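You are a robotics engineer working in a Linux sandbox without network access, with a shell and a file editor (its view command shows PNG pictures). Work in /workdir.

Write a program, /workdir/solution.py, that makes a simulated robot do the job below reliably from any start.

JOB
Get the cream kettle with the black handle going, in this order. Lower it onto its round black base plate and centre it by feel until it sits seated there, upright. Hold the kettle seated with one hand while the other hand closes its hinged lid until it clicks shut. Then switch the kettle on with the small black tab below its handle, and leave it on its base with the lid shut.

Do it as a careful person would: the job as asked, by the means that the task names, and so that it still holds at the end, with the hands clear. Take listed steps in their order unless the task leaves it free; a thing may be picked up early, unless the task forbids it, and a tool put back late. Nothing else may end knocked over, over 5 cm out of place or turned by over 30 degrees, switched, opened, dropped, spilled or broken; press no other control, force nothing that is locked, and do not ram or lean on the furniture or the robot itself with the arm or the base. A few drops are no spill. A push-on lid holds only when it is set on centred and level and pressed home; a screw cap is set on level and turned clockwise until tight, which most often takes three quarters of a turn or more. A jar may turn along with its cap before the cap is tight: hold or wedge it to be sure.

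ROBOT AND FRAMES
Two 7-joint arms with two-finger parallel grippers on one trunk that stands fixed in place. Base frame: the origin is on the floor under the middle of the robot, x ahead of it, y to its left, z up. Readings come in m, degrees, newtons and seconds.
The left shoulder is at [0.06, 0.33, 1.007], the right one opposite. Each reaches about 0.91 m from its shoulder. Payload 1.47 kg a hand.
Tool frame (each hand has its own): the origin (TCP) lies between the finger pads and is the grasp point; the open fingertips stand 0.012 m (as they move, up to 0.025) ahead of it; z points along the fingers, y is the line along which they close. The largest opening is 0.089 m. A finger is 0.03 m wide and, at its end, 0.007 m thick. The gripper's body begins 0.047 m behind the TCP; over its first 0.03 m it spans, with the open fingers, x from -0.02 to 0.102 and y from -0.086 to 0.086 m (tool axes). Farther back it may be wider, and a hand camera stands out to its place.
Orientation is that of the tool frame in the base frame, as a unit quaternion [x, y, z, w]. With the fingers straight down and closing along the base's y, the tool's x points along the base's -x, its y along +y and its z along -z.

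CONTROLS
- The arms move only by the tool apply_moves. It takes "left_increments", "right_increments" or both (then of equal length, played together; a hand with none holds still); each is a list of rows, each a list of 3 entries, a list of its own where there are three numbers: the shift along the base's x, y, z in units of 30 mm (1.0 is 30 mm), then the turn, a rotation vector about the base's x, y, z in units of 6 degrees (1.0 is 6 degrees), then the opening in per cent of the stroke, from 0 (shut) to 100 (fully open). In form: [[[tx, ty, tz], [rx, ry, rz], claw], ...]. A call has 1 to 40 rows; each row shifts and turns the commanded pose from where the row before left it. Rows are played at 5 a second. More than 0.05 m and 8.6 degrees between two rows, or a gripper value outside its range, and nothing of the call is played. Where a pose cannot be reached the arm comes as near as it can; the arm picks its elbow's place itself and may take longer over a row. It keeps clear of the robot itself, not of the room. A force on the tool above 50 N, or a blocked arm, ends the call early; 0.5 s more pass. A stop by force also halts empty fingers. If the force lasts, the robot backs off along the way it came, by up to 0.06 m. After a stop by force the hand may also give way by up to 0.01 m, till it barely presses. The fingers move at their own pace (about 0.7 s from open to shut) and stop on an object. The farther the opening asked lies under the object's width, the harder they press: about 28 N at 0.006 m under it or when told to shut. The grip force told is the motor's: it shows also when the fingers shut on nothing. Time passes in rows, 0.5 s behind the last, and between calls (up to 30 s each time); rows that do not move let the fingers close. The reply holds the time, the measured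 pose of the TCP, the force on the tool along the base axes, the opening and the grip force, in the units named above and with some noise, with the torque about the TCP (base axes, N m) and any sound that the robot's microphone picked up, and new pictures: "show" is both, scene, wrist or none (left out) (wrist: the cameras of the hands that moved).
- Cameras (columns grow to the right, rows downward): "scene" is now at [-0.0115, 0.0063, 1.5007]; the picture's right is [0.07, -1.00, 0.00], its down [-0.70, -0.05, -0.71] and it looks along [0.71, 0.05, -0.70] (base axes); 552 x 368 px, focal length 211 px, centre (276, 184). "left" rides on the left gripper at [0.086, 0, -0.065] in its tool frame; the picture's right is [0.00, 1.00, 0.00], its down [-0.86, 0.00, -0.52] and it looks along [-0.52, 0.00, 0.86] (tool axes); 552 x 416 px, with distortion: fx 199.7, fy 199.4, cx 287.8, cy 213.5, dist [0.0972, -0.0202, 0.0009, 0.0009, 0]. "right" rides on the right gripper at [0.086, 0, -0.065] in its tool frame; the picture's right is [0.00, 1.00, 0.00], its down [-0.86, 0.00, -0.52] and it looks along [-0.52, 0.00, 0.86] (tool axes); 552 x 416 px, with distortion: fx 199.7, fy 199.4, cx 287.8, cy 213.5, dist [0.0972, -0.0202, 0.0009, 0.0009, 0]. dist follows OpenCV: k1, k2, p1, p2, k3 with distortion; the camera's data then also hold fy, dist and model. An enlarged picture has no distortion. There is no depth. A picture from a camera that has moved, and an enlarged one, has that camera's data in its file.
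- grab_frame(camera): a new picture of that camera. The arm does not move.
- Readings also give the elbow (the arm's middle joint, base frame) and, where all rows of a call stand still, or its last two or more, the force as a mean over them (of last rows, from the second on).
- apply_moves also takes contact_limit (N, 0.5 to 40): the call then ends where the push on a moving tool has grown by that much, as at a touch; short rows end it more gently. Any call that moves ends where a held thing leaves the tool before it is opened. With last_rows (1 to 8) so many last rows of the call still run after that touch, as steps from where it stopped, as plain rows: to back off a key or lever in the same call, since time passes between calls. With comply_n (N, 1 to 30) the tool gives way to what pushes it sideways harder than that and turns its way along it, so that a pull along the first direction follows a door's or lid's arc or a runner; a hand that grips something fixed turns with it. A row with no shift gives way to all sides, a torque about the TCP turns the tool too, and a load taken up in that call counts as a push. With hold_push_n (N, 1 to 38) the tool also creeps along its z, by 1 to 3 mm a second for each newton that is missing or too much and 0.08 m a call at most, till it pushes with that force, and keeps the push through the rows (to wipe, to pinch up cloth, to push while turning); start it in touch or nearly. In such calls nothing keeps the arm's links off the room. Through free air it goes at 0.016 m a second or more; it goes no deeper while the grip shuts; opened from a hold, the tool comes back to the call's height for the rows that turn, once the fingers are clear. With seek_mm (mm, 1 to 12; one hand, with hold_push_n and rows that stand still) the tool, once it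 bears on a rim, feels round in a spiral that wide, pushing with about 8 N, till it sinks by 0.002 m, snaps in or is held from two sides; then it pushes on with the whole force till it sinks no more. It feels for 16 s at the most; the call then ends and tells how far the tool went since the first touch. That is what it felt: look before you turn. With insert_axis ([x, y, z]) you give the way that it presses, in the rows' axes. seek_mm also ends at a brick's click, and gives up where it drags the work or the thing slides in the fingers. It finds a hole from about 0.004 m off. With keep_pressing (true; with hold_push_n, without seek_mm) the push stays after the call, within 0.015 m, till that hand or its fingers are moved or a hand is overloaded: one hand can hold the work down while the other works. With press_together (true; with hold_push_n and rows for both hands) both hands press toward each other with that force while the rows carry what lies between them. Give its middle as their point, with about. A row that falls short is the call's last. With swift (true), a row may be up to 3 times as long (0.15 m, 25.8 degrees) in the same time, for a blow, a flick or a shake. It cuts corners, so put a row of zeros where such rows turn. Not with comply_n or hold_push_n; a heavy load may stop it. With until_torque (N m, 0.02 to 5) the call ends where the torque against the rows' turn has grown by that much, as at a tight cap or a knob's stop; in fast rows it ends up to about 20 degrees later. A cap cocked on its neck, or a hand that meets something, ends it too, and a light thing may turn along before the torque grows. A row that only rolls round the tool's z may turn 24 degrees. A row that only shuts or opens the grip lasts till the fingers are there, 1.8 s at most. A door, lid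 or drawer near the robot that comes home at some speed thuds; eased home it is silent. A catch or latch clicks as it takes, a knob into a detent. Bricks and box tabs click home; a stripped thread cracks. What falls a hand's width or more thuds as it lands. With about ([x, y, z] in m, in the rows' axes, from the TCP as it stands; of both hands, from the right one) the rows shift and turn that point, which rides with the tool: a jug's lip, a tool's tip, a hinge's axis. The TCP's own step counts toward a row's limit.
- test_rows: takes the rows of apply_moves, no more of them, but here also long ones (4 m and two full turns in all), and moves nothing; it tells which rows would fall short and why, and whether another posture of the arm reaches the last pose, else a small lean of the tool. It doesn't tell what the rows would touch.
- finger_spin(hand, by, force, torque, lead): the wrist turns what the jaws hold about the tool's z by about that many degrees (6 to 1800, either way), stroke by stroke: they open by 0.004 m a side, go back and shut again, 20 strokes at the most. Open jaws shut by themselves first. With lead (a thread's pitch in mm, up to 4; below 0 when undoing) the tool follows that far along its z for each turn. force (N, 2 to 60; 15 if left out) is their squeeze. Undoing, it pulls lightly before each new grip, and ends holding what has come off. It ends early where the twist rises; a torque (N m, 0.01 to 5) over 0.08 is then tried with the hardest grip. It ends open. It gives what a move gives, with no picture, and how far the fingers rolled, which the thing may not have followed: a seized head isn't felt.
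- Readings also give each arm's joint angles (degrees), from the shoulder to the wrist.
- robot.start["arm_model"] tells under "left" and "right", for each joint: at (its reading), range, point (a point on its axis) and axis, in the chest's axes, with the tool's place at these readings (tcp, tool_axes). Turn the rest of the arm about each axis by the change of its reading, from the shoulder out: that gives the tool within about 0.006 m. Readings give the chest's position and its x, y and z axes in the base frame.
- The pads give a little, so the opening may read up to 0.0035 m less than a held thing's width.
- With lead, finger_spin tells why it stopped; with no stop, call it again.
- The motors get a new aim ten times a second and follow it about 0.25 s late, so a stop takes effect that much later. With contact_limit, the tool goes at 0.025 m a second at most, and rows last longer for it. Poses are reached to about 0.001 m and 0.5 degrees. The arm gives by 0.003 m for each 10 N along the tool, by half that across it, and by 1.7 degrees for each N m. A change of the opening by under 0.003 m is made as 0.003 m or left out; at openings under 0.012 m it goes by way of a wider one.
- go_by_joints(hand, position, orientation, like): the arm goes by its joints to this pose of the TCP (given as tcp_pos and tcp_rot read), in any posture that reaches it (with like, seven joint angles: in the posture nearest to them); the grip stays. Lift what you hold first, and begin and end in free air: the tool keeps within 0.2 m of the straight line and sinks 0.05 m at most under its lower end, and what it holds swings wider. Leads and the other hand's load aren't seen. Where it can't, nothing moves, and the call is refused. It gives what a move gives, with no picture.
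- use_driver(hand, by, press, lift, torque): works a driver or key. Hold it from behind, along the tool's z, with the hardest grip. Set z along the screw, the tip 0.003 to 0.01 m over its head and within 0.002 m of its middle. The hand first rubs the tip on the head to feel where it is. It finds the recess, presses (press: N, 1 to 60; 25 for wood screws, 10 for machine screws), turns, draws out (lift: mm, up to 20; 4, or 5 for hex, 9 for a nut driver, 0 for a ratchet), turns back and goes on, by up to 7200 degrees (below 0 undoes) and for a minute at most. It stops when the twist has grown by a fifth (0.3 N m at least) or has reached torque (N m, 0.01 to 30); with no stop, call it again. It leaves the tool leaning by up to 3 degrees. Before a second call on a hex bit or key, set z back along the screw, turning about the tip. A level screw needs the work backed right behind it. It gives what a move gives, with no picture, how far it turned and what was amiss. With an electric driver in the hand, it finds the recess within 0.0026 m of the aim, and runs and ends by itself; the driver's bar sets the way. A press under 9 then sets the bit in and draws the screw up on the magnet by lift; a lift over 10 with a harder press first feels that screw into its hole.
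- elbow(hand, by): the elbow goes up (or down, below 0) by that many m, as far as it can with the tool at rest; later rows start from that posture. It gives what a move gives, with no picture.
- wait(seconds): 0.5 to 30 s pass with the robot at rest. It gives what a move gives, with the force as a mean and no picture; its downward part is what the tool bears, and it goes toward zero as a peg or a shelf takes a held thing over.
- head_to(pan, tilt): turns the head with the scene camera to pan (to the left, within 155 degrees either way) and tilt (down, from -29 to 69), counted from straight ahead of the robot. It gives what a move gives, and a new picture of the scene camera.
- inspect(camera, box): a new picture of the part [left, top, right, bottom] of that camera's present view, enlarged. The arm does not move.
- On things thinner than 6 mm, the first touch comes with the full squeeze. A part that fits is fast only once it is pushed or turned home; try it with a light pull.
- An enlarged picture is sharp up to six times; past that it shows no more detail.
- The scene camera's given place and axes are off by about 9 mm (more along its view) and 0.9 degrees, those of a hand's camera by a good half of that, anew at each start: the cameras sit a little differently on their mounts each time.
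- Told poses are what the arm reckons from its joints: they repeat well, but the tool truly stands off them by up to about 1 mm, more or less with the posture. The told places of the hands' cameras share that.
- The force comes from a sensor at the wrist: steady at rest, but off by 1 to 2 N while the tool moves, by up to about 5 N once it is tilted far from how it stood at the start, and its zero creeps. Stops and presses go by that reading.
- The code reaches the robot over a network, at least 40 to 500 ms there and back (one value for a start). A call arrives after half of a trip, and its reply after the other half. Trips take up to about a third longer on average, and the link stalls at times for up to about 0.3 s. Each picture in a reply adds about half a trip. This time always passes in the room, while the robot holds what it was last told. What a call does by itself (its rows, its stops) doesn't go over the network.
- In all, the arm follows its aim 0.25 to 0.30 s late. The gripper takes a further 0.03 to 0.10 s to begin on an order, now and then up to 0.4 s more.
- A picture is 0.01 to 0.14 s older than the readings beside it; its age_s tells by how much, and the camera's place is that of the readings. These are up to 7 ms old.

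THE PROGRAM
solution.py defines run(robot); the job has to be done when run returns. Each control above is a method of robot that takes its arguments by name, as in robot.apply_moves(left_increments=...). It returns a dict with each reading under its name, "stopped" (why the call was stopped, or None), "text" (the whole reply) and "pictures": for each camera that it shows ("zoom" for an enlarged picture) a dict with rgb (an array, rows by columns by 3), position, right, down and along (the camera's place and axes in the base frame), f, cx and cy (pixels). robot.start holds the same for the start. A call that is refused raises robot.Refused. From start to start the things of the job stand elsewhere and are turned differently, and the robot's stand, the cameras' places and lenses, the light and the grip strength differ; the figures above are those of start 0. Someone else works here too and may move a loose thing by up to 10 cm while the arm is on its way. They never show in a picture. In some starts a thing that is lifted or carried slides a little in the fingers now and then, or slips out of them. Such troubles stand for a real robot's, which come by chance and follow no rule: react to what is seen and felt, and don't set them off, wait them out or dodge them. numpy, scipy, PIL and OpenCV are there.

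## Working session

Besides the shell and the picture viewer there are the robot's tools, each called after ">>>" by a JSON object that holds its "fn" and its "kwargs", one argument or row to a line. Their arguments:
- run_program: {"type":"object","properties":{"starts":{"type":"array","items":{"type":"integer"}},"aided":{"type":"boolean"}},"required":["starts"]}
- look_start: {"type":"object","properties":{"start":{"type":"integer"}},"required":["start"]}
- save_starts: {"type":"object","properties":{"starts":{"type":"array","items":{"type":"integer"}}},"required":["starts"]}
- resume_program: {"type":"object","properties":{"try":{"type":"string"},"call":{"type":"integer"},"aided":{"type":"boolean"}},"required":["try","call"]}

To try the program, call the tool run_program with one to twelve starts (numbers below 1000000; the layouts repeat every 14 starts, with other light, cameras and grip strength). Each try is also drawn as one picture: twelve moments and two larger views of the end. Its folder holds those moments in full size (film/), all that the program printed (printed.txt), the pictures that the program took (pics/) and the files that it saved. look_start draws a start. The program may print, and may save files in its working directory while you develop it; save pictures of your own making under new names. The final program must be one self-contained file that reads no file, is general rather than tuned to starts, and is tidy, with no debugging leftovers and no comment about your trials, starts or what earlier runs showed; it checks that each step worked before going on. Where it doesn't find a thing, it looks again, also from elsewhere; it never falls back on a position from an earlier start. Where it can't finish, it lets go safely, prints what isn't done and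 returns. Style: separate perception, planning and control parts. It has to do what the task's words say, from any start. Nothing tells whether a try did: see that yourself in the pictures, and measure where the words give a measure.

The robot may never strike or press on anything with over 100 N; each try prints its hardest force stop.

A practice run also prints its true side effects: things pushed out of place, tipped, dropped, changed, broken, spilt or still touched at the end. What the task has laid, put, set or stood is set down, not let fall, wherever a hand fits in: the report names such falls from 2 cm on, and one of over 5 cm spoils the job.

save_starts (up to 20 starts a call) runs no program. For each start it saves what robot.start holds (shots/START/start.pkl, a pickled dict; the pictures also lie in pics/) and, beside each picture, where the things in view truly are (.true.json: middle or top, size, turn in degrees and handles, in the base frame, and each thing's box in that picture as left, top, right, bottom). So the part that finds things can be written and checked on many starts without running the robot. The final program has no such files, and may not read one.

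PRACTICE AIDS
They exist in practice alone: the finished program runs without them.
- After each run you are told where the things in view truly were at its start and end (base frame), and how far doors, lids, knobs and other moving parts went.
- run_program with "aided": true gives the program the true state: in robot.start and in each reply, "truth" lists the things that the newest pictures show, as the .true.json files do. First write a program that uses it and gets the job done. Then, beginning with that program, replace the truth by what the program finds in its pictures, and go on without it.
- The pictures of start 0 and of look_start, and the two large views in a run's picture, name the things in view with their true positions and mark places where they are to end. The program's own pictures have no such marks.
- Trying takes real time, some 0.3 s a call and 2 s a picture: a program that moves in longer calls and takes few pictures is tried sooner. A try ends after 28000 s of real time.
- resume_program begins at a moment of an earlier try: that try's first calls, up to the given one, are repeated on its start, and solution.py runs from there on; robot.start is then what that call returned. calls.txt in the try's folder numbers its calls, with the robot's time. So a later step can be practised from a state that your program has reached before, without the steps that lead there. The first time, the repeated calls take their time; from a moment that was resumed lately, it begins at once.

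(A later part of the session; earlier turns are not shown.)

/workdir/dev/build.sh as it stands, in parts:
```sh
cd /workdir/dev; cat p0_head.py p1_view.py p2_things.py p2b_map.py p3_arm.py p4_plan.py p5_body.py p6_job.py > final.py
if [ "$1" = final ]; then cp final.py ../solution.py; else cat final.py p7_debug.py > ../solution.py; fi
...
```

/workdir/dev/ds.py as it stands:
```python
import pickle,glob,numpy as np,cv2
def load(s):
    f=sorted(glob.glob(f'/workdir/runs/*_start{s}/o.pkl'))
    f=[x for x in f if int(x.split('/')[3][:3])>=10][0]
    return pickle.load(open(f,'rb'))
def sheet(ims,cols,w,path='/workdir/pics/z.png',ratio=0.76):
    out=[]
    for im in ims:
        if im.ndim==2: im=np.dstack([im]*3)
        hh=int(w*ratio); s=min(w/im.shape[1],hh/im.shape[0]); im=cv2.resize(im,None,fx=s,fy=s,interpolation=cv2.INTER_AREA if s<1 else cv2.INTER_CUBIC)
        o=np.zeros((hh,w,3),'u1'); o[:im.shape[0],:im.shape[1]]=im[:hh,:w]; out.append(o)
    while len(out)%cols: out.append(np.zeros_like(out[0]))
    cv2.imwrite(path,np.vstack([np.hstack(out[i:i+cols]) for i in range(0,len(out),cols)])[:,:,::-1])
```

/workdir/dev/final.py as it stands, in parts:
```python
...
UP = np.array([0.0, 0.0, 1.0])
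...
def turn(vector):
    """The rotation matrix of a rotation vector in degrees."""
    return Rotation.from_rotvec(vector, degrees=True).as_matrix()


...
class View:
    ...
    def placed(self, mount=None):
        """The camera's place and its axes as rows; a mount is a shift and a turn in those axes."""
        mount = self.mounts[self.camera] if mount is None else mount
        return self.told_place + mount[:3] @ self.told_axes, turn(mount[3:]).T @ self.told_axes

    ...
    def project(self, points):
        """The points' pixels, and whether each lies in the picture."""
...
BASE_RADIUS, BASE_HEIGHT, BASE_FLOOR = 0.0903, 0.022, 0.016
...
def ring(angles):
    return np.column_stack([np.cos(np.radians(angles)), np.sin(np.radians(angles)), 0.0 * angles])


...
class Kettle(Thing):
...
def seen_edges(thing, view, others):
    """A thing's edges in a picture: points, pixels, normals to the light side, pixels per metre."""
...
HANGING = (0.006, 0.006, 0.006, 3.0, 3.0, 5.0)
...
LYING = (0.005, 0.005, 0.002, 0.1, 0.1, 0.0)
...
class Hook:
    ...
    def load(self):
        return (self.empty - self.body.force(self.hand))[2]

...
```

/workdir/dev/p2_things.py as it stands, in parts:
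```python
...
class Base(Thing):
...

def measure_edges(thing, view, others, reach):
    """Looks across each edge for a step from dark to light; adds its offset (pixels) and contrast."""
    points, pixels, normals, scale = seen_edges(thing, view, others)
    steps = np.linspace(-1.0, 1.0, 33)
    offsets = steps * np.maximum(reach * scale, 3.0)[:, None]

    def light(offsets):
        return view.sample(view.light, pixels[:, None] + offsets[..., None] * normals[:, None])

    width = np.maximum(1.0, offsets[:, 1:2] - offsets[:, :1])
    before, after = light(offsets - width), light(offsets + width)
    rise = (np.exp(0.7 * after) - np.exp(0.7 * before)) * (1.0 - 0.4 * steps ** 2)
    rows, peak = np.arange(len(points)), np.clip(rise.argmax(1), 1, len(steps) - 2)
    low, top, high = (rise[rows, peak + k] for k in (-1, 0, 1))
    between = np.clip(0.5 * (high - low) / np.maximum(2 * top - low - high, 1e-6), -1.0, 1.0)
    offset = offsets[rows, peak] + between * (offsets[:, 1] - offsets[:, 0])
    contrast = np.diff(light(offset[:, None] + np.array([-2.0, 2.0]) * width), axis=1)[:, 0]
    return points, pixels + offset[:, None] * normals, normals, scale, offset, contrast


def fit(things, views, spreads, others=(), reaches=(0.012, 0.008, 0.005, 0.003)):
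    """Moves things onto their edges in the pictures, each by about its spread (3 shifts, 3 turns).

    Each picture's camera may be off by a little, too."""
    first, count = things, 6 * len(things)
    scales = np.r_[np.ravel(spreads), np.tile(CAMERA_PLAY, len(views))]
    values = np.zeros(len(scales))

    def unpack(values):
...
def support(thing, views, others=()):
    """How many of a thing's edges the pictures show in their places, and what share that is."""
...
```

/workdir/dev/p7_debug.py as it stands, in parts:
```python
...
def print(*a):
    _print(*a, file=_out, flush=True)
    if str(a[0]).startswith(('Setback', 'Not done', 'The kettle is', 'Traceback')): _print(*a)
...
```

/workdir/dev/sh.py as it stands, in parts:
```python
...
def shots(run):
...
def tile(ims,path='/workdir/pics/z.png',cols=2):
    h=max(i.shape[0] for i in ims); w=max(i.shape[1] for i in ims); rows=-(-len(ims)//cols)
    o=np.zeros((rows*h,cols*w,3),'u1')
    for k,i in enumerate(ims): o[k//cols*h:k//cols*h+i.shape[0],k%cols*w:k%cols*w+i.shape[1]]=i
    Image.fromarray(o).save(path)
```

```bash
cd /workdir/dev; cat lg.sh; cat t25.py sh.py dl.py; bash lg.sh 019 27 230 | head -70
```

```text
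# usage: lg.sh RUN START [width]
grep -v "^         [lr] " /workdir/runs/$1_start$2/log.txt | grep -v " go .* off [0-3] $" | cut -c1-${3:-220}
exec(open('sh.py').read())
S=shots(sys.argv[1]); print([s['n'] for s in S])
ims=[]
for s in S:
    if s['n'] in map(int,sys.argv[2:]):
        ax,yaw,tilt,bb=s['true']
        (K,B),sv=fit([s['K'],s['B']],s['close'],[HANGING,LYING])
        print(s['n'],'prior',1000*(s['B'].place-bb),'fit',1000*(K.place-ax),1000*(B.place-bb),[(v.camera,int(support(B,[v],[K])[0]),round(support(B,[v],[K])[1],2)) for v in sv],[1000*(a.told_place-b.told_place) for a,b in zip(sv,s['close'])])
        for v in sv: ims.append(draw(v,[K,B]))
tile(ims,cols=3)
exec(open('dl.py').read())
from PIL import Image
def shots(run):
    D=pickle.load(open(glob.glob(f'/workdir/runs/{run}*/shots.pkl')[0],'rb')); arms={a:Arm(D['start'],a) for a in HANDS}; out=[]
    for S in D['shots']:
        bl=[arms[h].balls(*S['q'][h]) for h in HANDS]; V=[]
        for cam,pic in S['views']:
            v=View(cam,pic,S['mounts'],bl); v.rgb=pic['rgb']; V.append(v)
        n=len(V)//2
        out.append(dict(n=S['n'],whole=V[:n],close=V[n:],K=Kettle(*S['K']),B=Base(S['B']),true=S['true']))
    return out
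def tile(ims,path='/workdir/pics/z.png',cols=2):
    h=max(i.shape[0] for i in ims); w=max(i.shape[1] for i in ims); rows=-(-len(ims)//cols)
    o=np.zeros((rows*h,cols*w,3),'u1')
    for k,i in enumerate(ims): o[k//cols*h:k//cols*h+i.shape[0],k%cols*w:k%cols*w+i.shape[1]]=i
    Image.fromarray(o).save(path)
from ds import *
import time,sys
np.set_printoptions(precision=2,suppress=True,linewidth=170)
for f in ('p0_head','p1_view','p2_things','p2b_map','p3_arm','p4_plan','p5_body','p6_job'): exec(open(f+'.py').read())
cal=pickle.load(open('cal.pkl','rb'))
def scene(s):
    D=load(s); h,m=cal[s]; arms={a:Arm(D['start'],a) for a in HANDS}; views=[]; read=D['start']
    for x in D['data']:
        if 'left_joint angles' in x['read']: read=x['read']
        bl=[]
        for a in HANDS:
            c,r=arms[a].spheres(np.array(read[a+'_joint angles']),0.089); bl.append(Balls(c[0],r))
        v=View(x['cam'],x['pic'],m,bl); v.kind=x['kind']; v.rgb=x['pic']['rgb']; views.append(v)
    k=D['truth']['kettle']; psi=k['yaw']; ax=np.array(k['centre'])-0.0315*heading(psi); ax[2]=0.86
    b=np.array(D['truth']['kettle base']['top']); b[2]=0.86
    return views,Kettle(ax,turn(UP*psi)),Base(b),h
def draw(v,things,reach=0.004):
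    im=(255*(v.rgb/255.)**0.7).astype('u1').copy()
    for t in things:
        p,px,n,sc,off,con=measure_edges(t,v,[o for o in things if o is not t],reach)
        for a,nn,o,c,k in zip(px,n,off,con,sc):
            a=a-o*nn; col=(0,255,0) if c>0.35 and abs(o)<0.002*k+0.8 else (255,0,0)
            cv2.line(im,tuple(a.round().astype(int).tolist()),tuple((a+4*nn).round().astype(int).tolist()),col,1)
    return im
import json,os
TRUE={0:(0.492,0.106,172,0.869,0.089),1:(0.56,-0.17,-43,0.622,-0.511),2:(0.508,-0.02,-86,0.677,0.271),3:(0.484,-0.044,6,0.666,0.26),4:(0.492,0.017,-84,0.586,0.257),5:(0.461,-0.041,-29,0.785,0.045),6:(0.518,0.121,95,0.725,0.07),7:(0.455,0.215,176,0.689,0.194),8:(0.464,0.151,108,0.691,-0.001),9:(0.437,0.028,-59,0.753,0.074),10:(0.397,0.073,-59,0.648,0.144),11:(0.496,0.174,81,0.799,0.039),12:(0.437,0.159,-79,0.748,0.076),13:(0.442,0.014,-65,0.743,0.02)}
def truth(s):
    x,y,p,bx,by=TRUE[s]; return Kettle(np.array([x,y,0.86])-0.0315*heading(p),turn(UP*p)),Base(np.array([bx,by,0.86]))
def wviews(s):
    D=pickle.load(open(glob.glob(f'/workdir/runs/01[12]_start{s}/w.pkl')[0],'rb')); arms={a:Arm(D['start'],a) for a in HANDS}
    m={c:np.zeros(6) for c in('left','right','scene')}; V=[]
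    for x in D['data']:
        v=View(x['cam'],x['pic'],m,[arms[a].balls(np.array(x['read'][a+'_joint angles']),0.089) for a in HANDS]); v.rgb=x['pic']['rgb']; V.append(v)
    return V,m,arms
def mapim(room,K,B,k=3):
    H=room.heights; im=cv2.applyColorMap((np.sqrt(np.clip(H,0,0.4)/0.4)*255).astype('u1'),cv2.COLORMAP_TURBO)[:,:,::-1]
    im=cv2.resize(im,None,fx=k,fy=k,interpolation=cv2.INTER_NEAREST).copy()
    def px(p): return (int((p[1]+1)*100*k+k/2),int((p[0]+.4)*100*k+k/2))
    cv2.circle(im,px(K.place),int(7.8*k),(255,255,255),1); cv2.line(im,px(K.place),px(K.point([.14,0,0])),(255,255,255)); cv2.circle(im,px(B.place),9*k,(255,255,255),1)
    return im[50*k:150*k,20*k:180*k][::-1,::-1]
[34 t54] survey  K [428.6  42.7 857.1] yaw -65.1 tilt 0.0 B [746.3  20.2 856.4] | errK [-0.1  0.1 -2.9] -0.1 tilt 0 errB [ 3.3  0.2 -3.6] true off [-314.3   22.5    0. ] lid 82.0 sw 0.0 sup B400/0.86 B189/0.44 B104/0.23 B111/0.23 
[34 t54] next_carry right m 21 -> [746.3  20.2 872.4] -136 (4s)
[37 t89] HOP right [   4.  -35.    4.   97.  -36.   85. -115.] -> [  8. -36.   8. 119. -74.  60. -94.] got [ -86.  -49.   46.   84. -166.  -46.   30.] t: 89.2 left_tcp_pos: [0.2852, 0.3299, 1.4131] left_tcp_rot: [-0.37, 0.892, -0.
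[37 t89] go TROUBLE the right arm took another posture
Setback: the right arm took another posture.
[45 t101] see_kettle  K [428.8  42.5 859.7] yaw -65.2 tilt 1.2 B [746.3  20.2 856.4] | errK [ 0.1 -0.1 -0.3] -0.2 tilt 0 errB [ 3.3  0.2 -3.6] true off [-314.3   22.5    0. ] lid 82.0 sw 0.0 sup K135/0.89 
[47 t103] see_base  K [428.8  42.5 859.7] yaw -65.2 tilt 1.2 B [743.6  19.5 858. ] | errK [ 0.1 -0.1 -0.3] -0.2 tilt 0 errB [ 0.6 -0.5 -2. ] true off [-314.3   22.5    0. ] lid 82.0 sw 0.0 sup B26/0.68 
[47 t103] next_carry right m 19 -> [746.3  20.2 872.4] -136 
[55 t113] see_kettle  K [430.3  42.5 859.3] yaw -65.2 tilt 0.9 B [743.6  19.5 858. ] | errK [ 1.6 -0.  -0.7] -0.2 tilt 0 errB [ 0.6 -0.5 -2. ] true off [-314.3   22.5    0. ] lid 82.0 sw 0.0 sup K180/0.86 
[57 t120] enter F [0. 0. 0.] T [0.01, -0.07, -0.11] q [   5.   -4.   37.  153. -160.   61.  -98.] gap 1.0 
[63 t131] see_kettle  K [434.7  43.1 897.9] yaw -67.6 tilt 1.8 B [743.6  19.5 858. ] | errK [ 1.5  1.9 -0.1] 0.4 tilt 1 errB [ 0.6 -0.5 -2. ] true off [-309.8   21.2   38. ] lid 81.8 sw 0.0 sup K122/0.81 
[63 t131] lift F [ -0.   -0.2 -13.8] T [-0.82, -0.64, -0.09] q [   6.  -12.   36.  152. -160.   52.  -92.] gap 4.1 
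[72 t151] carry F [ -0.2  -0.2 -13.7] T [-0.88, 0.51, 0.08] q [  25.   49.   30.   79. -109.  102. -145.] gap 5.2 
[74 t154] HOP left [  28.  -16.  -31.   72.   29.  108. -156.] -> [  50.    1.  -57.   85.   47.   90. -121.] got [  37.    1.  -44.   85.   47.   90. -121.] t: 154.2 left_tcp_pos: [0.5607, 0.2084, 1.2357] left_tcp_rot: [-0.49, 0.
[75 t156] go left [ 72.  19. -84.  98.  65.  72. -86.] off 4 
[80 t157] see_both True K [747.3  20.2 897.2] yaw -136.1 tilt 2.0 B [747.9  12.  858.6] | errK [2.6 0.3 0.2] -0.1 tilt 1 errB [ 4.9 -8.  -1.4] true off [ 1.7 -0.1 37. ] lid 81.8 sw 0.0 sup K124/0.79 B28/0.82 
[91 t172] set_down F [-0.5 -0.4  0.4] T [-0.05, -0.05, 0.06] q [  24.   50.   31.   81. -110.  102. -140.] gap 0.0 
[96 t174] see_both True K [745.6  14.4 874.6] yaw -134.3 tilt 0.0 B [748.2  11.6 858.6] | errK [ 0.7 -1.3 -1.4] -0.3 tilt 0 errB [ 5.2 -8.4 -1.4] true off [ 1.9 -4.3 16. ] lid 82.0 sw 0.0 sup K131/0.72 B28/0.78 
[102 t186] see_kettle  K [744.7  11.8 890.1] yaw -135.2 tilt 0.7 B [748.2  11.6 858.6] | errK [ 1.4 -0.5  0.1] -0.2 tilt 1 errB [ 5.2 -8.4 -1.4] true off [ 0.3 -7.7 30. ] lid 81.8 sw 0.0 sup K67/0.66 K58/0.66 
[102 t186] lift F [ -0.3  -0.2 -13.8] T [-0.91, 0.49, 0.07] q [  24.   49.   30.   80. -109.  102. -144.] gap 4.5 
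[107 t187] see_both True K [745.6  11.5 890.8] yaw -135.3 tilt 1.4 B [747.4  11.4 858.7] | errK [ 2.3 -0.8  0.8] -0.3 tilt 1 errB [ 4.4 -8.6 -1.3] true off [ 0.3 -7.7 30. ] lid 81.8 sw 0.0 sup K123/0.76 B33/0.87 
[119 t203] set_down F [-0.3 -0.4  0.5] T [-0.03, -0.03, 0.04] q [  24.   52.   31.   79. -110.  103. -142.] gap 0.0 
[124 t204] see_both True K [744.7  14.9 874.7] yaw -132.4 tilt 0.0 B [748.   11.3 858.8] | errK [ 0.6 -1.6 -1.3] -0.4 tilt 0 errB [ 5.  -8.7 -1.2] true off [ 1.1 -3.6 16. ] lid 82.0 sw 0.0 sup K130/0.72 B26/0.76 
[130 t216] see_kettle  K [744.5  12.3 890.6] yaw -133.8 tilt 0.9 B [748.   11.3 858.8] | errK [ 0.6 -0.3  0.6] 0.2 tilt 1 errB [ 5.  -7.7 -1.2] true off [ 0.9 -6.3 30. ] lid 81.8 sw 0.0 sup K68/0.66 K59/0.66 
[130 t216] lift F [ -0.2  -0.3 -13.8] T [-0.92, 0.46, 0.06] q [  23.   48.   31.   83. -110.  101. -143.] gap 4.6 
[135 t218] see_both True K [745.5  12.1 890.8] yaw -133.9 tilt 1.4 B [747.4  10.9 859. ] | errK [ 1.6 -0.6  0.8] 0.1 tilt 1 errB [ 4.4 -8.1 -1. ] true off [ 0.9 -6.3 30. ] lid 81.8 sw 0.0 sup K126/0.77 B33/0.85 
[147 t234] set_down F [-0.  -0.3  0.3] T [-0.04, -0.04, 0.05] q [  23.   49.   30.   82. -111.  100. -140.] gap 0.0 
[152 t235] see_both True K [745.3  12.6 875.1] yaw -129.3 tilt 0.0 B [748.   10.2 859.2] | errK [ 0.5 -0.9 -0.9] -0.3 tilt 0 errB [ 5.  -8.8 -0.8] true off [ 1.8 -5.5 16. ] lid 81.8 sw 0.0 sup K128/0.71 B30/0.83 
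[154 t242] withdraw F [ 0.  -0.3  0.3] T [-0.02, -0.01, 0.03] q [  29.   49.   33.   83. -107.  108. -139.] gap 0.8 
[154 t242] hold_and_shut 0 None
Setback: the arms have no room to shut the lid.
[155 t244] HOP left [ 71.  16. -80.  99.  62.  70. -85.] -> [ 54.   1. -56.  92.  37.  93. -97.] got [ 46.   1. -47.  92.  37.  93. -97.] t: 243.7 left_tcp_pos: [0.519, 0.1905, 1.158] left_tcp_rot: [-0.639, 0.703, -0.207, -0.236] 
[162 t255] see_kettle  K [743.5  13.  874.5] yaw -129.3 tilt 0.7 B [748.   10.2 859.2] | errK [-1.3 -0.5 -1.5] -0.3 tilt 0 errB [ 5.  -8.8 -0.8] true off [ 1.8 -5.5 16. ] lid 81.8 sw 0.0 sup K94/0.73 K81/0.71 
[162 t255] next_carry right m 22 -> [748.   10.2 875.2] -144 (4s)
[165 t265] HOP right [  17.  -19.    5.   73.    4.  112. -132.] -> [  36.   -3.   11.   72.    8.  114. -128.] got [  28.   -3.   19.   72.    8.  114. -128.] t: 265.0 left_tcp_pos: [0.2856, 0.3302, 1.4136] left_tcp_rot: [-0.37, 
[170 t270] see_kettle  K [743.5  12.6 875.2] yaw -129.5 tilt 0.6 B [748.   10.2 859.2] | errK [-1.3 -0.9 -0.8] -0.5 tilt 0 errB [ 5.  -8.8 -0.8] true off [ 1.8 -5.5 16. ] lid 81.8 sw 0.0 sup K119/0.72 K105/0.71 
[172 t276] enter F [0. 0. 0.] T [-0.03, -0.04, 0.01] q [  71.   51.  -43.   87.  -70.   62. -143.] gap 0.9 
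[178 t287] see_kettle  K [744.2   9.  899.5] yaw -131.3 tilt 1.0 B [748.   10.2 859.2] | errK [-0.5 -0.8  0.5] -0.3 tilt 1 errB [ 5.  -6.8 -0.8] true off [ 1.7 -7.2 39. ] lid 81.8 sw -0.0 sup K74/0.66 K60/0.61 
[178 t287] lift F [ -0.   -0.2 -13.8] T [-0.94, 0.43, 0.02] q [  72.   49.  -44.   87.  -71.   63. -142.] gap 3.5 
[187 t300] carry F [ -0.1  -0.3 -13.6] T [-0.78, 0.65, 0.05] q [  67.   59.  -40.   69.  -58.   79. -152.] gap 4.0 
[189 t308] HOP left [  9. -15. -10.  87.  24.  84. -17.] -> [ 22.   5. -21.  99.  47.  59. 102.] got [ 12.   5. -11.  99.  46.  58. 103.] t: 307.6 left_tcp_pos: [0.6452, 0.1877, 1.1243] left_tcp_rot: [0.462, 0.8, -0.192, 0.331] le
[189 t308] go left [ 22.   5. -21.  99.  47.  59. 102.] off 10 
[194 t309] see_both True K [748.5   9.9 895.6] yaw -144.3 tilt 0.7 B [743.3  14.4 857.7] | errK [ 1.  -0.7 -1.4] -0.3 tilt 1 errB [ 0.3 -2.6 -2.3] true off [ 4.5 -6.5 37. ] lid 81.8 sw 0.0 sup K103/0.70 B35/0.73 
[204 t322] set_down F [ 0.2 -0.4  0.5] T [-0.02, -0.02, 0.04] q [  67.   60.  -39.   69.  -58.   80. -148.] gap 0.0 
[209 t324] see_both True K [744.   14.2 874. ] yaw -143.4 tilt 0.0 B [742.9  16.2 857.9] | errK [-0.2 -1.8 -2. ] -0.4 tilt 0 errB [-0.1 -0.8 -2.1] true off [ 1.2 -1.  16. ] lid 82.0 sw 0.0 sup K141/0.72 B40/0.75 
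[211 t330] withdraw F [ 0.1 -0.4  0.2] T [-0.01, -0.02, 0.04] q [  71.   64.  -36.   61.  -55.   89. -151.] gap 0.7 
[211 t330] hold_and_shut 25 left
[222 t348] see_kettle  K [745.3  14.9 872.5] yaw -142.9 tilt 0.1 B [742.9  16.2 857.9] | errK [ 1.2 -1.1 -3.5] 0.1 tilt 0 errB [-0.1 -0.8 -2.1] true off [ 1.2 -1.  16. ] lid 82.0 sw 0.0 sup K85/0.83 
[225 t356] check_hold 0.024 F [1.1 0.3 2. ] 
[227 t361] HOP right [  -1.  -35.    0.   75.    0.  110. -136.] -> [-12. -13.  44.  86. -48.  86. -43.] got [-60.  19. 124.  83. -79. 110. -32.] t: 361.3 left_tcp_pos: [0.6419, -0.0572, 0.9839] left_tcp_rot: [0.813, -0.274, 0.483
[227 t361] go TROUBLE the right arm took another posture
Setback: the right arm took another posture.
[239 t380] see_kettle  K [742.8  15.1 874.7] yaw -143.3 tilt 0.3 B [742.9  16.2 857.9] | errK [-1.3 -0.9 -1.3] -0.3 tilt 0 errB [-0.1 -0.8 -2.1] true off [ 1.2 -1.  16. ] lid 82.0 sw 0.0 sup K85/0.77 
[239 t380] hold_and_shut 25 left
   [241] REFUSED go_by_joints it found no way there; nothing moved
[244 t390] HOP left [  27.  -23.    0.   89.   48.   71. -132.] -> [  33.   -6.   -1.   98.   94.   36. -136.] got [ 60.  30. -71.  69. -64. -71.  58.] t: 390.5 left_tcp_pos: [0.5328, -0.0699, 1.3571] left_tcp_rot: [0.407, -0.579,
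[244 t390] HOP left [  27.  -23.    0.   89.   48.   71. -132.] -> [  39.   11.   -2.  108.  140.    2. -140.] got [ 60.  30. -71.  69. -64. -71.  58.] t: 390.5 left_tcp_pos: [0.5328, -0.0699, 1.3571] left_tcp_rot: [0.407, -0.579,
[244 t390] go TROUBLE the left arm took another posture
Setback: the left arm took another posture.
   [246] STOP stopped (left hand): the force on the tool passed its limit at 70 N (the readings are from after the stop); the commanded pose is now the measured one
[246 t394] HOP left [ 39.  17. -47.  66. -42. -32.  -8.] -> [ 21.   6. -29.  63. -18.   7. -72.] got [ 40.  13. -43.  69. -43. -26. -17.] t: 394.0 left_tcp_pos: [0.6503, 0.1394, 1.5659] left_tcp_rot: [0.352, -0.4, 0.756, -0.38] le
[246 t394] go TROUBLE the left arm was stopped: stopped (left hand): the force on the tool passed its limit at 70 N (the readings are from after the stop); the commanded pose is now the measured one
Setback: the left arm was stopped: stopped (left hand): the force on the tool passed its limit at 70 N (the readings are from after the stop); the commanded pose is now the measured one.
   [247] STOP stopped (left hand): the force on the tool passed its limit at 59 N (the readings are from after the stop); the commanded pose is now the measured one
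[247 t395] HOP left [ 40.  13. -43.  69. -43. -26. -17.] -> [ 26.  -2. -36.  70. -29.  15. -47.] got [ 40.  10. -40.  70. -44. -18. -18.] t: 395.2 left_tcp_pos: [0.6525, 0.1563, 1.5707] left_tcp_rot: [0.387, -0.394, 0.734, -0.396]
[247 t395] HOP left [ 40.  13. -43.  69. -43. -26. -17.] -> [ 11. -17. -29.  71. -16.  55. -77.] got [ 40.  10. -40.  70. -44. -18. -18.] t: 395.2 left_tcp_pos: [0.6525, 0.1563, 1.5707] left_tcp_rot: [0.387, -0.394, 0.734, -0.396]
[247 t395] go TROUBLE the left arm was stopped: stopped (left hand): the force on the tool passed its limit at 59 N (the readings are from after the stop); the commanded pose is now the measured one
Setback: the left arm was stopped: stopped (left hand): the force on the tool passed its limit at 59 N (the readings are from after the stop); the commanded pose is now the measured one.
[252 t403] see_kettle  K [741.3  15.2 875.8] yaw -143.4 tilt 0.4 B [742.9  16.2 857.9] | errK [-2.8 -0.8 -0.2] -0.4 tilt 0 errB [-0.1 -0.8 -2.1] true off [ 1.2 -1.  16. ] lid 82.0 sw 0.0 sup K86/0.78 
[252 t403] hold_and_shut 25 left
```

```bash
cd /workdir/dev; cat > t30.py <<'E'
exec(open('sh.py').read())
S=shots(sys.argv[1]); ims=[]
for s in S:
    if s['n'] in map(int,sys.argv[2:]):
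        ax,yaw,tilt,bb=s['true']
        for v in s['close']:
            if v.camera=='scene': continue
            im=(255*(v.rgb/255.)**0.6).astype('u1').copy()
            out=ring(np.arange(0,360,10.))
            for z,c in ((0,(255,0,0)),(0.022,(0,255,255))):
                px,ins=v.project(bb+out*BASE_RADIUS+UP*z)
                for p in px[ins]: cv2.circle(im,tuple(p.round().astype(int).tolist()),1,c,-1)
            ims.append(im)
tile(ims,cols=2)
E
python t30.py 019_start27 80 194
```

```text
(no output)
```

View /workdir/pics/z.png

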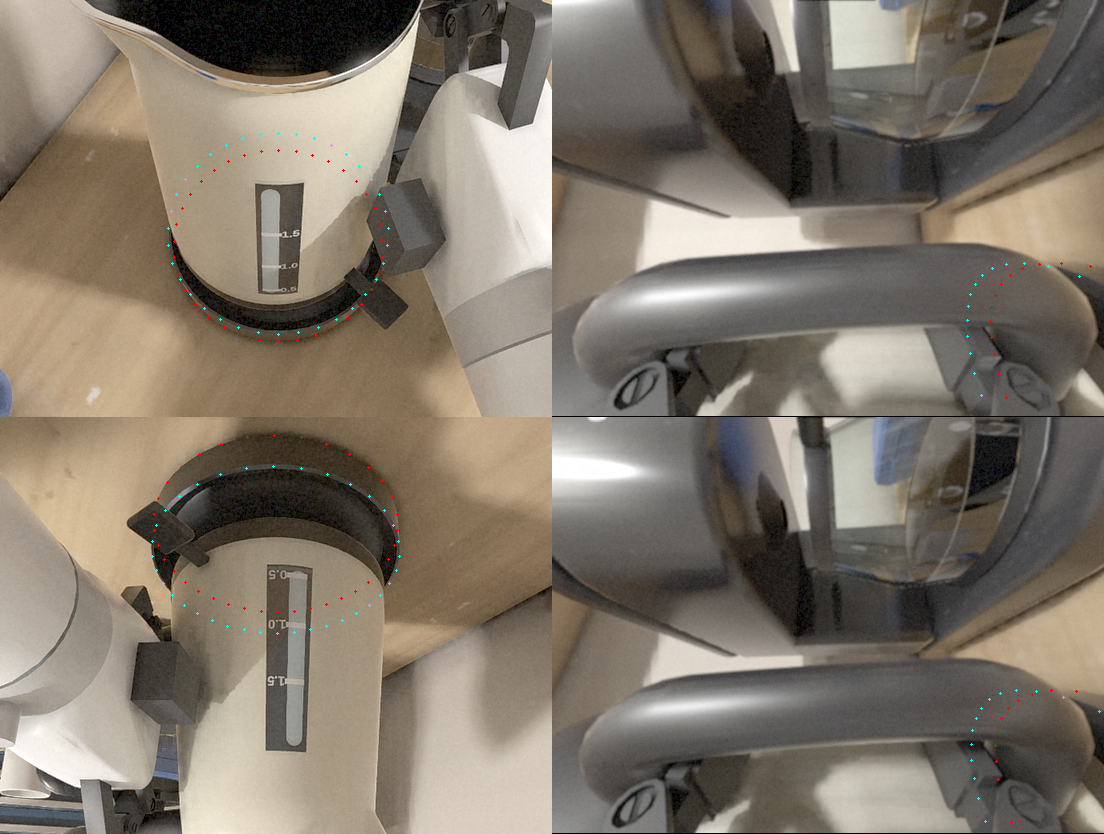

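```bash
cd /workdir/dev; ls /workdir/runs/*/shots.pkl | tr '\n' ' '; cat > t31.py <<'E'
exec(open('sh.py').read())
import pickle
out=[]
for f in sorted(glob.glob('/workdir/runs/01[3-9]*/shots.pkl')):
    run=f.split('/')[-2]
    try: S=shots(run+'/../'+run)
    except Exception as e: print(run,e); continue
    for s in S:
        if s['true'] is None: continue
        if len(s['close'])==3 and np.linalg.norm((s['K'].place-s['B'].place)[:2])<0.03:
            out.append((run,s))
            ax,yaw,tilt,bb=s['true']
print(len(out))
for run,s in out:
    for v in s['close']+s['whole']: pass
    s.pop('whole')
pickle.dump(out,open('/tmp/both.pkl','wb'))
E
python t31.py
```

```text
/workdir/runs/013_start4/shots.pkl /workdir/runs/014_start4/shots.pkl /workdir/runs/016_start12/shots.pkl /workdir/runs/016_start4/shots.pkl /workdir/runs/016_start7/shots.pkl /workdir/runs/016_start8/shots.pkl /workdir/runs/017_start14/shots.pkl /workdir/runs/017_start15/shots.pkl /workdir/runs/017_start16/shots.pkl /workdir/runs/017_start17/shots.pkl /workdir/runs/017_start19/shots.pkl /workdir/runs/017_start20/shots.pkl /workdir/runs/019_start15/shots.pkl /workdir/runs/019_start17/shots.pkl /workdir/runs/019_start23/shots.pkl /workdir/runs/019_start24/shots.pkl /workdir/runs/019_start25/shots.pkl /workdir/runs/019_start27/shots.pkl 43
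```

```bash
cd /workdir/dev; cat > t32.py <<'E'
exec(open('sh.py').read())
D=pickle.load(open('/tmp/both.pkl','rb'))
np.set_printoptions(precision=1)
def make(power):
    src=open('p2_things.py').read()
    a=src.index('def measure_edges'); b=src.index('def fit(')
    code=src[a:b].replace('0.7 * after','P * after').replace('0.7 * before','P * before').replace('    rise =',f'    P = {power} if isinstance(thing, Base) else 0.7\n    rise =')
    exec(code,globals())
rng=np.random.default_rng(0)
res={}
for power in (0.7,1.5,2.5):
    make(power); E=[]
    rng=np.random.default_rng(0)
    for run,s in D:
        ax,yaw,tilt,bb=s['true']
        B0=Base(bb+np.r_[rng.normal(0,0.002,2),-0.001])
        (K,B),sv=fit([s['K'],B0],s['close'],[HANGING,LYING])
        e=1000*((K.place-B.place)-(ax-bb)); E.append([*e,*support(B,sv,[K])])
    res[power]=np.array(E)
for i,(run,s) in enumerate(D): print(run,s['n'],*[res[p][i] for p in res])
for p in res: print(p,np.sqrt((res[p][:,:2]**2).sum(1).mean()),np.linalg.norm(res[p][:,:2],axis=1).max())
E
time python t32.py
```

```text
014_start4 63 [ 0.3 -0.8  0.3 34.   0.8] [ 0.6 -0.   0.1 28.   0.7] [ 0.7  0.4  0.1 25.   0.6]
014_start4 82 [-0.9  2.9  0.8 26.   0.7] [-0.5  3.2  0.9 24.   0.6] [-0.7  3.5  1.  17.   0.4]
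014_start4 88 [ 0.4  2.6  0.8 32.   0.8] [ 0.4  2.8  0.9 30.   0.7] [ 0.3  3.1  1.1 22.   0.5]
016_start12 76 [-0.5 -3.  -0.8 31.   0.7] [ 0.8 -3.7 -1.2 29.   0.6] [ 1.2 -4.  -1.5 30.   0.7]
016_start12 95 [ 0.7 -0.8 -0.2 33.   0.7] [ 1.2 -1.2 -0.2 30.   0.6] [ 1.3 -1.4 -0.4 26.   0.5]
016_start12 107 [-0.4 -1.2 -0.2 32.   0.7] [ 0.3 -1.7 -0.4 30.   0.7] [ 0.7 -2.1 -0.6 26.   0.6]
016_start12 125 [ 1.4 -0.3 -0.6 39.   0.8] [ 1.5 -0.5 -0.6 38.   0.8] [ 1.7 -0.6 -0.5 33.   0.7]
016_start12 131 [ 0.3 -0.4 -0.4 55.   0.8] [ 0.6 -0.5 -0.5 56.   0.8] [ 1.  -0.6 -0.6 50.   0.7]
016_start4 77 [ 0.   2.1 -0.1 28.   0.7] [ 0.1  2.7 -0.1 27.   0.7] [ 0.2  3.1 -0.2 20.   0.5]
016_start4 92 [-0.3  0.7  1.2 28.   0.7] [-0.1  1.5  1.1 26.   0.7] [-0.3  2.1  1.1 20.   0.5]
016_start4 98 [-0.3  0.2  0.2 53.   0.8] [-0.1 -0.1  0.5 50.   0.8] [-0.1 -0.1  0.6 44.   0.7]
016_start7 73 [-2.7 -2.2  0.9 58.   0.9] [-2.3 -1.9  0.7 57.   0.9] [-1.6 -1.3  0.5 53.   0.8]
016_start7 89 [-2.4 -1.   1.  50.   0.9] [-2.3 -0.9  1.1 48.   0.8] [-1.9 -0.5  1.3 43.   0.8]
016_start7 95 [-2.1 -1.2  0.2 71.   0.9] [-1.9 -1.   0.2 70.   0.9] [-1.8 -0.7  0.3 65.   0.8]
016_start8 73 [ 3.9  1.8  0.6 24.   0.8] [ 4.   2.1  0.6 23.   0.7] [ 4.   2.5  0.6 19.   0.6]
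016_start8 89 [ 3.8  0.5 -0.7 27.   0.9] [ 3.8  0.9 -0.6 26.   0.8] [ 3.8  1.3 -0.6 24.   0.8]
016_start8 95 [ 1.2  1.9 -1.  56.   0.7] [ 1.6  1.8 -0.8 54.   0.7] [ 1.8  1.7 -0.7 51.   0.7]
017_start14 153 [-0.8  0.1  2.8 46.   0.8] [ 1.   0.9  2.2 47.   0.8] [ 1.5  1.3  2.2 42.   0.7]
017_start14 170 [-1.  -0.2  0.6 43.   0.8] [-0.4  0.1  0.4 42.   0.8] [ 0.2  0.4  0.4 36.   0.6]
017_start14 181 [-4.3 -0.8  3.6 46.   0.8] [-3.5 -0.5  3.2 45.   0.8] [-2.6  0.1  3.1 35.   0.6]
017_start14 198 [-0.6 -1.3  0.8 43.   0.8] [ 0.2 -1.1  0.7 37.   0.7] [ 0.7 -1.   0.9 37.   0.7]
017_start16 62 [-0.   2.4  1.4 26.   0.6] [-0.4  3.3  1.6 28.   0.6] [-0.3  3.8  1.6 21.   0.5]
017_start16 78 [ 1.2  1.5  0.1 23.   0.7] [ 1.3  1.8  0.2 20.   0.6] [ 1.5  2.2  0.3 16.   0.5]
017_start19 163 [-2.2  0.2  1.4 30.   0.7] [-2.   0.3  1.5 29.   0.7] [-1.9  0.5  1.6 27.   0.6]
017_start19 181 [-0.2 -3.3  1.6 25.   0.8] [-0.1 -3.   1.7 24.   0.7] [-0.1 -2.8  1.8 22.   0.7]
017_start19 192 [ 0.5  0.4  0.  32.   0.8] [ 0.7  0.6  0.1 32.   0.8] [ 0.7  0.9  0.1 28.   0.7]
017_start19 210 [ 1.3 -3.3  0.8 25.   0.7] [ 1.5 -3.2  0.9 23.   0.7] [ 1.5 -2.9  0.9 21.   0.6]
017_start20 64 [ 3.1 -3.  -1.  11.   0.5] [ 2.8 -2.7 -1.  10.   0.5] [ 3.2 -1.7 -0.7  8.   0.4]
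017_start20 80 [ 0.7 -3.9 -1.7 18.   0.9] [-0.5 -4.  -1.6 15.   0.7] [-2.7 -3.6 -1.7 12.   0.6]
019_start15 193 [ 0.5  0.4  2.  50.   0.8] [ 0.7 -0.1  2.  49.   0.8] [ 0.7 -0.1  2.4 39.   0.6]
019_start15 207 [-0.1  2.1  1.1 38.   0.7] [-0.3  1.9  1.9 34.   0.6] [-0.3  1.6  2.2 30.   0.6]
019_start23 111 [ 1.3  0.   0.1 31.   0.7] [ 1.8 -0.2  0.  29.   0.6] [ 2.2 -0.4 -0.  26.   0.6]
019_start23 127 [ 0.5  0.4  0.7 30.   0.6] [ 1.  -0.1  0.4 29.   0.6] [ 2.  -0.5 -0.1 25.   0.6]
019_start24 317 [ 0.   1.3 -0.1 40.   0.7] [ 1.3  0.9 -0.  38.   0.7] [ 2.3  0.5 -0.1 28.   0.5]
019_start24 334 [-1.2  0.7  0.7 47.   0.8] [-0.3  0.1 -0.1 47.   0.8] [ 0.3 -0.1 -0.4 38.   0.7]
019_start27 80 [-1.9  8.   0.4 29.   0.8] [-1.7  7.8  0.4 29.   0.8] [-1.7  7.3  0.5 27.   0.7]
019_start27 96 [-3.5  7.3  0.1 28.   0.8] [-3.3  7.   0.2 28.   0.8] [-3.5  6.8  0.2 26.   0.7]
019_start27 107 [-1.9  7.5  1.4 33.   0.8] [-1.6  7.2  1.2 33.   0.8] [-1.9  6.6  1.  30.   0.8]
019_start27 124 [-3.2  6.9 -0.9 29.   0.9] [-3.   6.5 -1.  29.   0.9] [-0.4  1.9 -0.4 19.   0.5]
019_start27 135 [-2.5  7.   1.  34.   0.9] [-2.4  6.5  0.8 34.   0.9] [ 0.   1.3  2.  21.   0.5]
019_start27 152 [-3.5  7.7 -0.4 30.   0.8] [-3.4  7.5 -0.5 28.   0.8] [-3.6  7.2 -0.4 29.   0.8]
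019_start27 194 [ 1.3  0.7 -0.  35.   0.7] [ 1.5  0.  -0.4 35.   0.7] [ 1.5 -0.1 -0.7 30.   0.6]
019_start27 209 [ 0.2 -0.9 -0.7 40.   0.8] [ 0.6 -1.2 -0.8 40.   0.8] [ 0.9 -1.6 -0.8 37.   0.7]
0.7 3.694273929210115 8.484740996044156
1.5 3.614638148290335 8.193617914006014
2.5 3.3120927071504624 8.06375264480471
real	0m29.851s
user	0m29.463s
sys	0m0.582s
```

```bash
cd /workdir/dev; cat > t33.py <<'E'
exec(open('sh.py').read())
D=pickle.load(open('/tmp/both.pkl','rb'))
ims=[]; seen=set()
for run,s in D:
    if run in seen: continue
    seen.add(run)
    ax,yaw,tilt,bb=s['true']
    K=Kettle(ax,turn(UP*yaw)); B=Base(bb)
    v=max(s['close'][1:],key=lambda v: len(seen_edges(B,v,[K])[0])*np.linalg.norm(v.placed()[0]-bb))
    eye=v.placed()[0]; d=eye-bb; el=math.degrees(math.atan2(d[2],np.hypot(*d[:2])))
    im=(255*(v.rgb/255.)**0.6).astype('u1').copy()
    out=ring(np.arange(0,360,15.))
    px0=v.project(bb+out*BASE_RADIUS)[0]; c=px0.mean(0); r=np.abs(px0-c).max()*1.3
    M=np.array([[180/r,0,180-c[0]*180/r],[0,180/r,180-c[1]*180/r]])
    im=cv2.warpAffine(im,M,(360,360),flags=cv2.INTER_CUBIC)
    for z,col in ((0,(255,0,0)),(0.022,(0,255,255))):
        px,ins=v.project(bb+out*BASE_RADIUS+UP*z)
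        for p in px[ins]: cv2.circle(im,tuple((M@[*p,1]).round().astype(int).tolist()),1,col,-1)
    cv2.putText(im,f'{run[4:]} el{el:.0f} d{np.linalg.norm(d):.2f}',(3,14),0,0.5,(255,255,0),1)
    ims.append(im)
tile(ims,cols=4)
E
python t33.py
```

```text
(no output)
```

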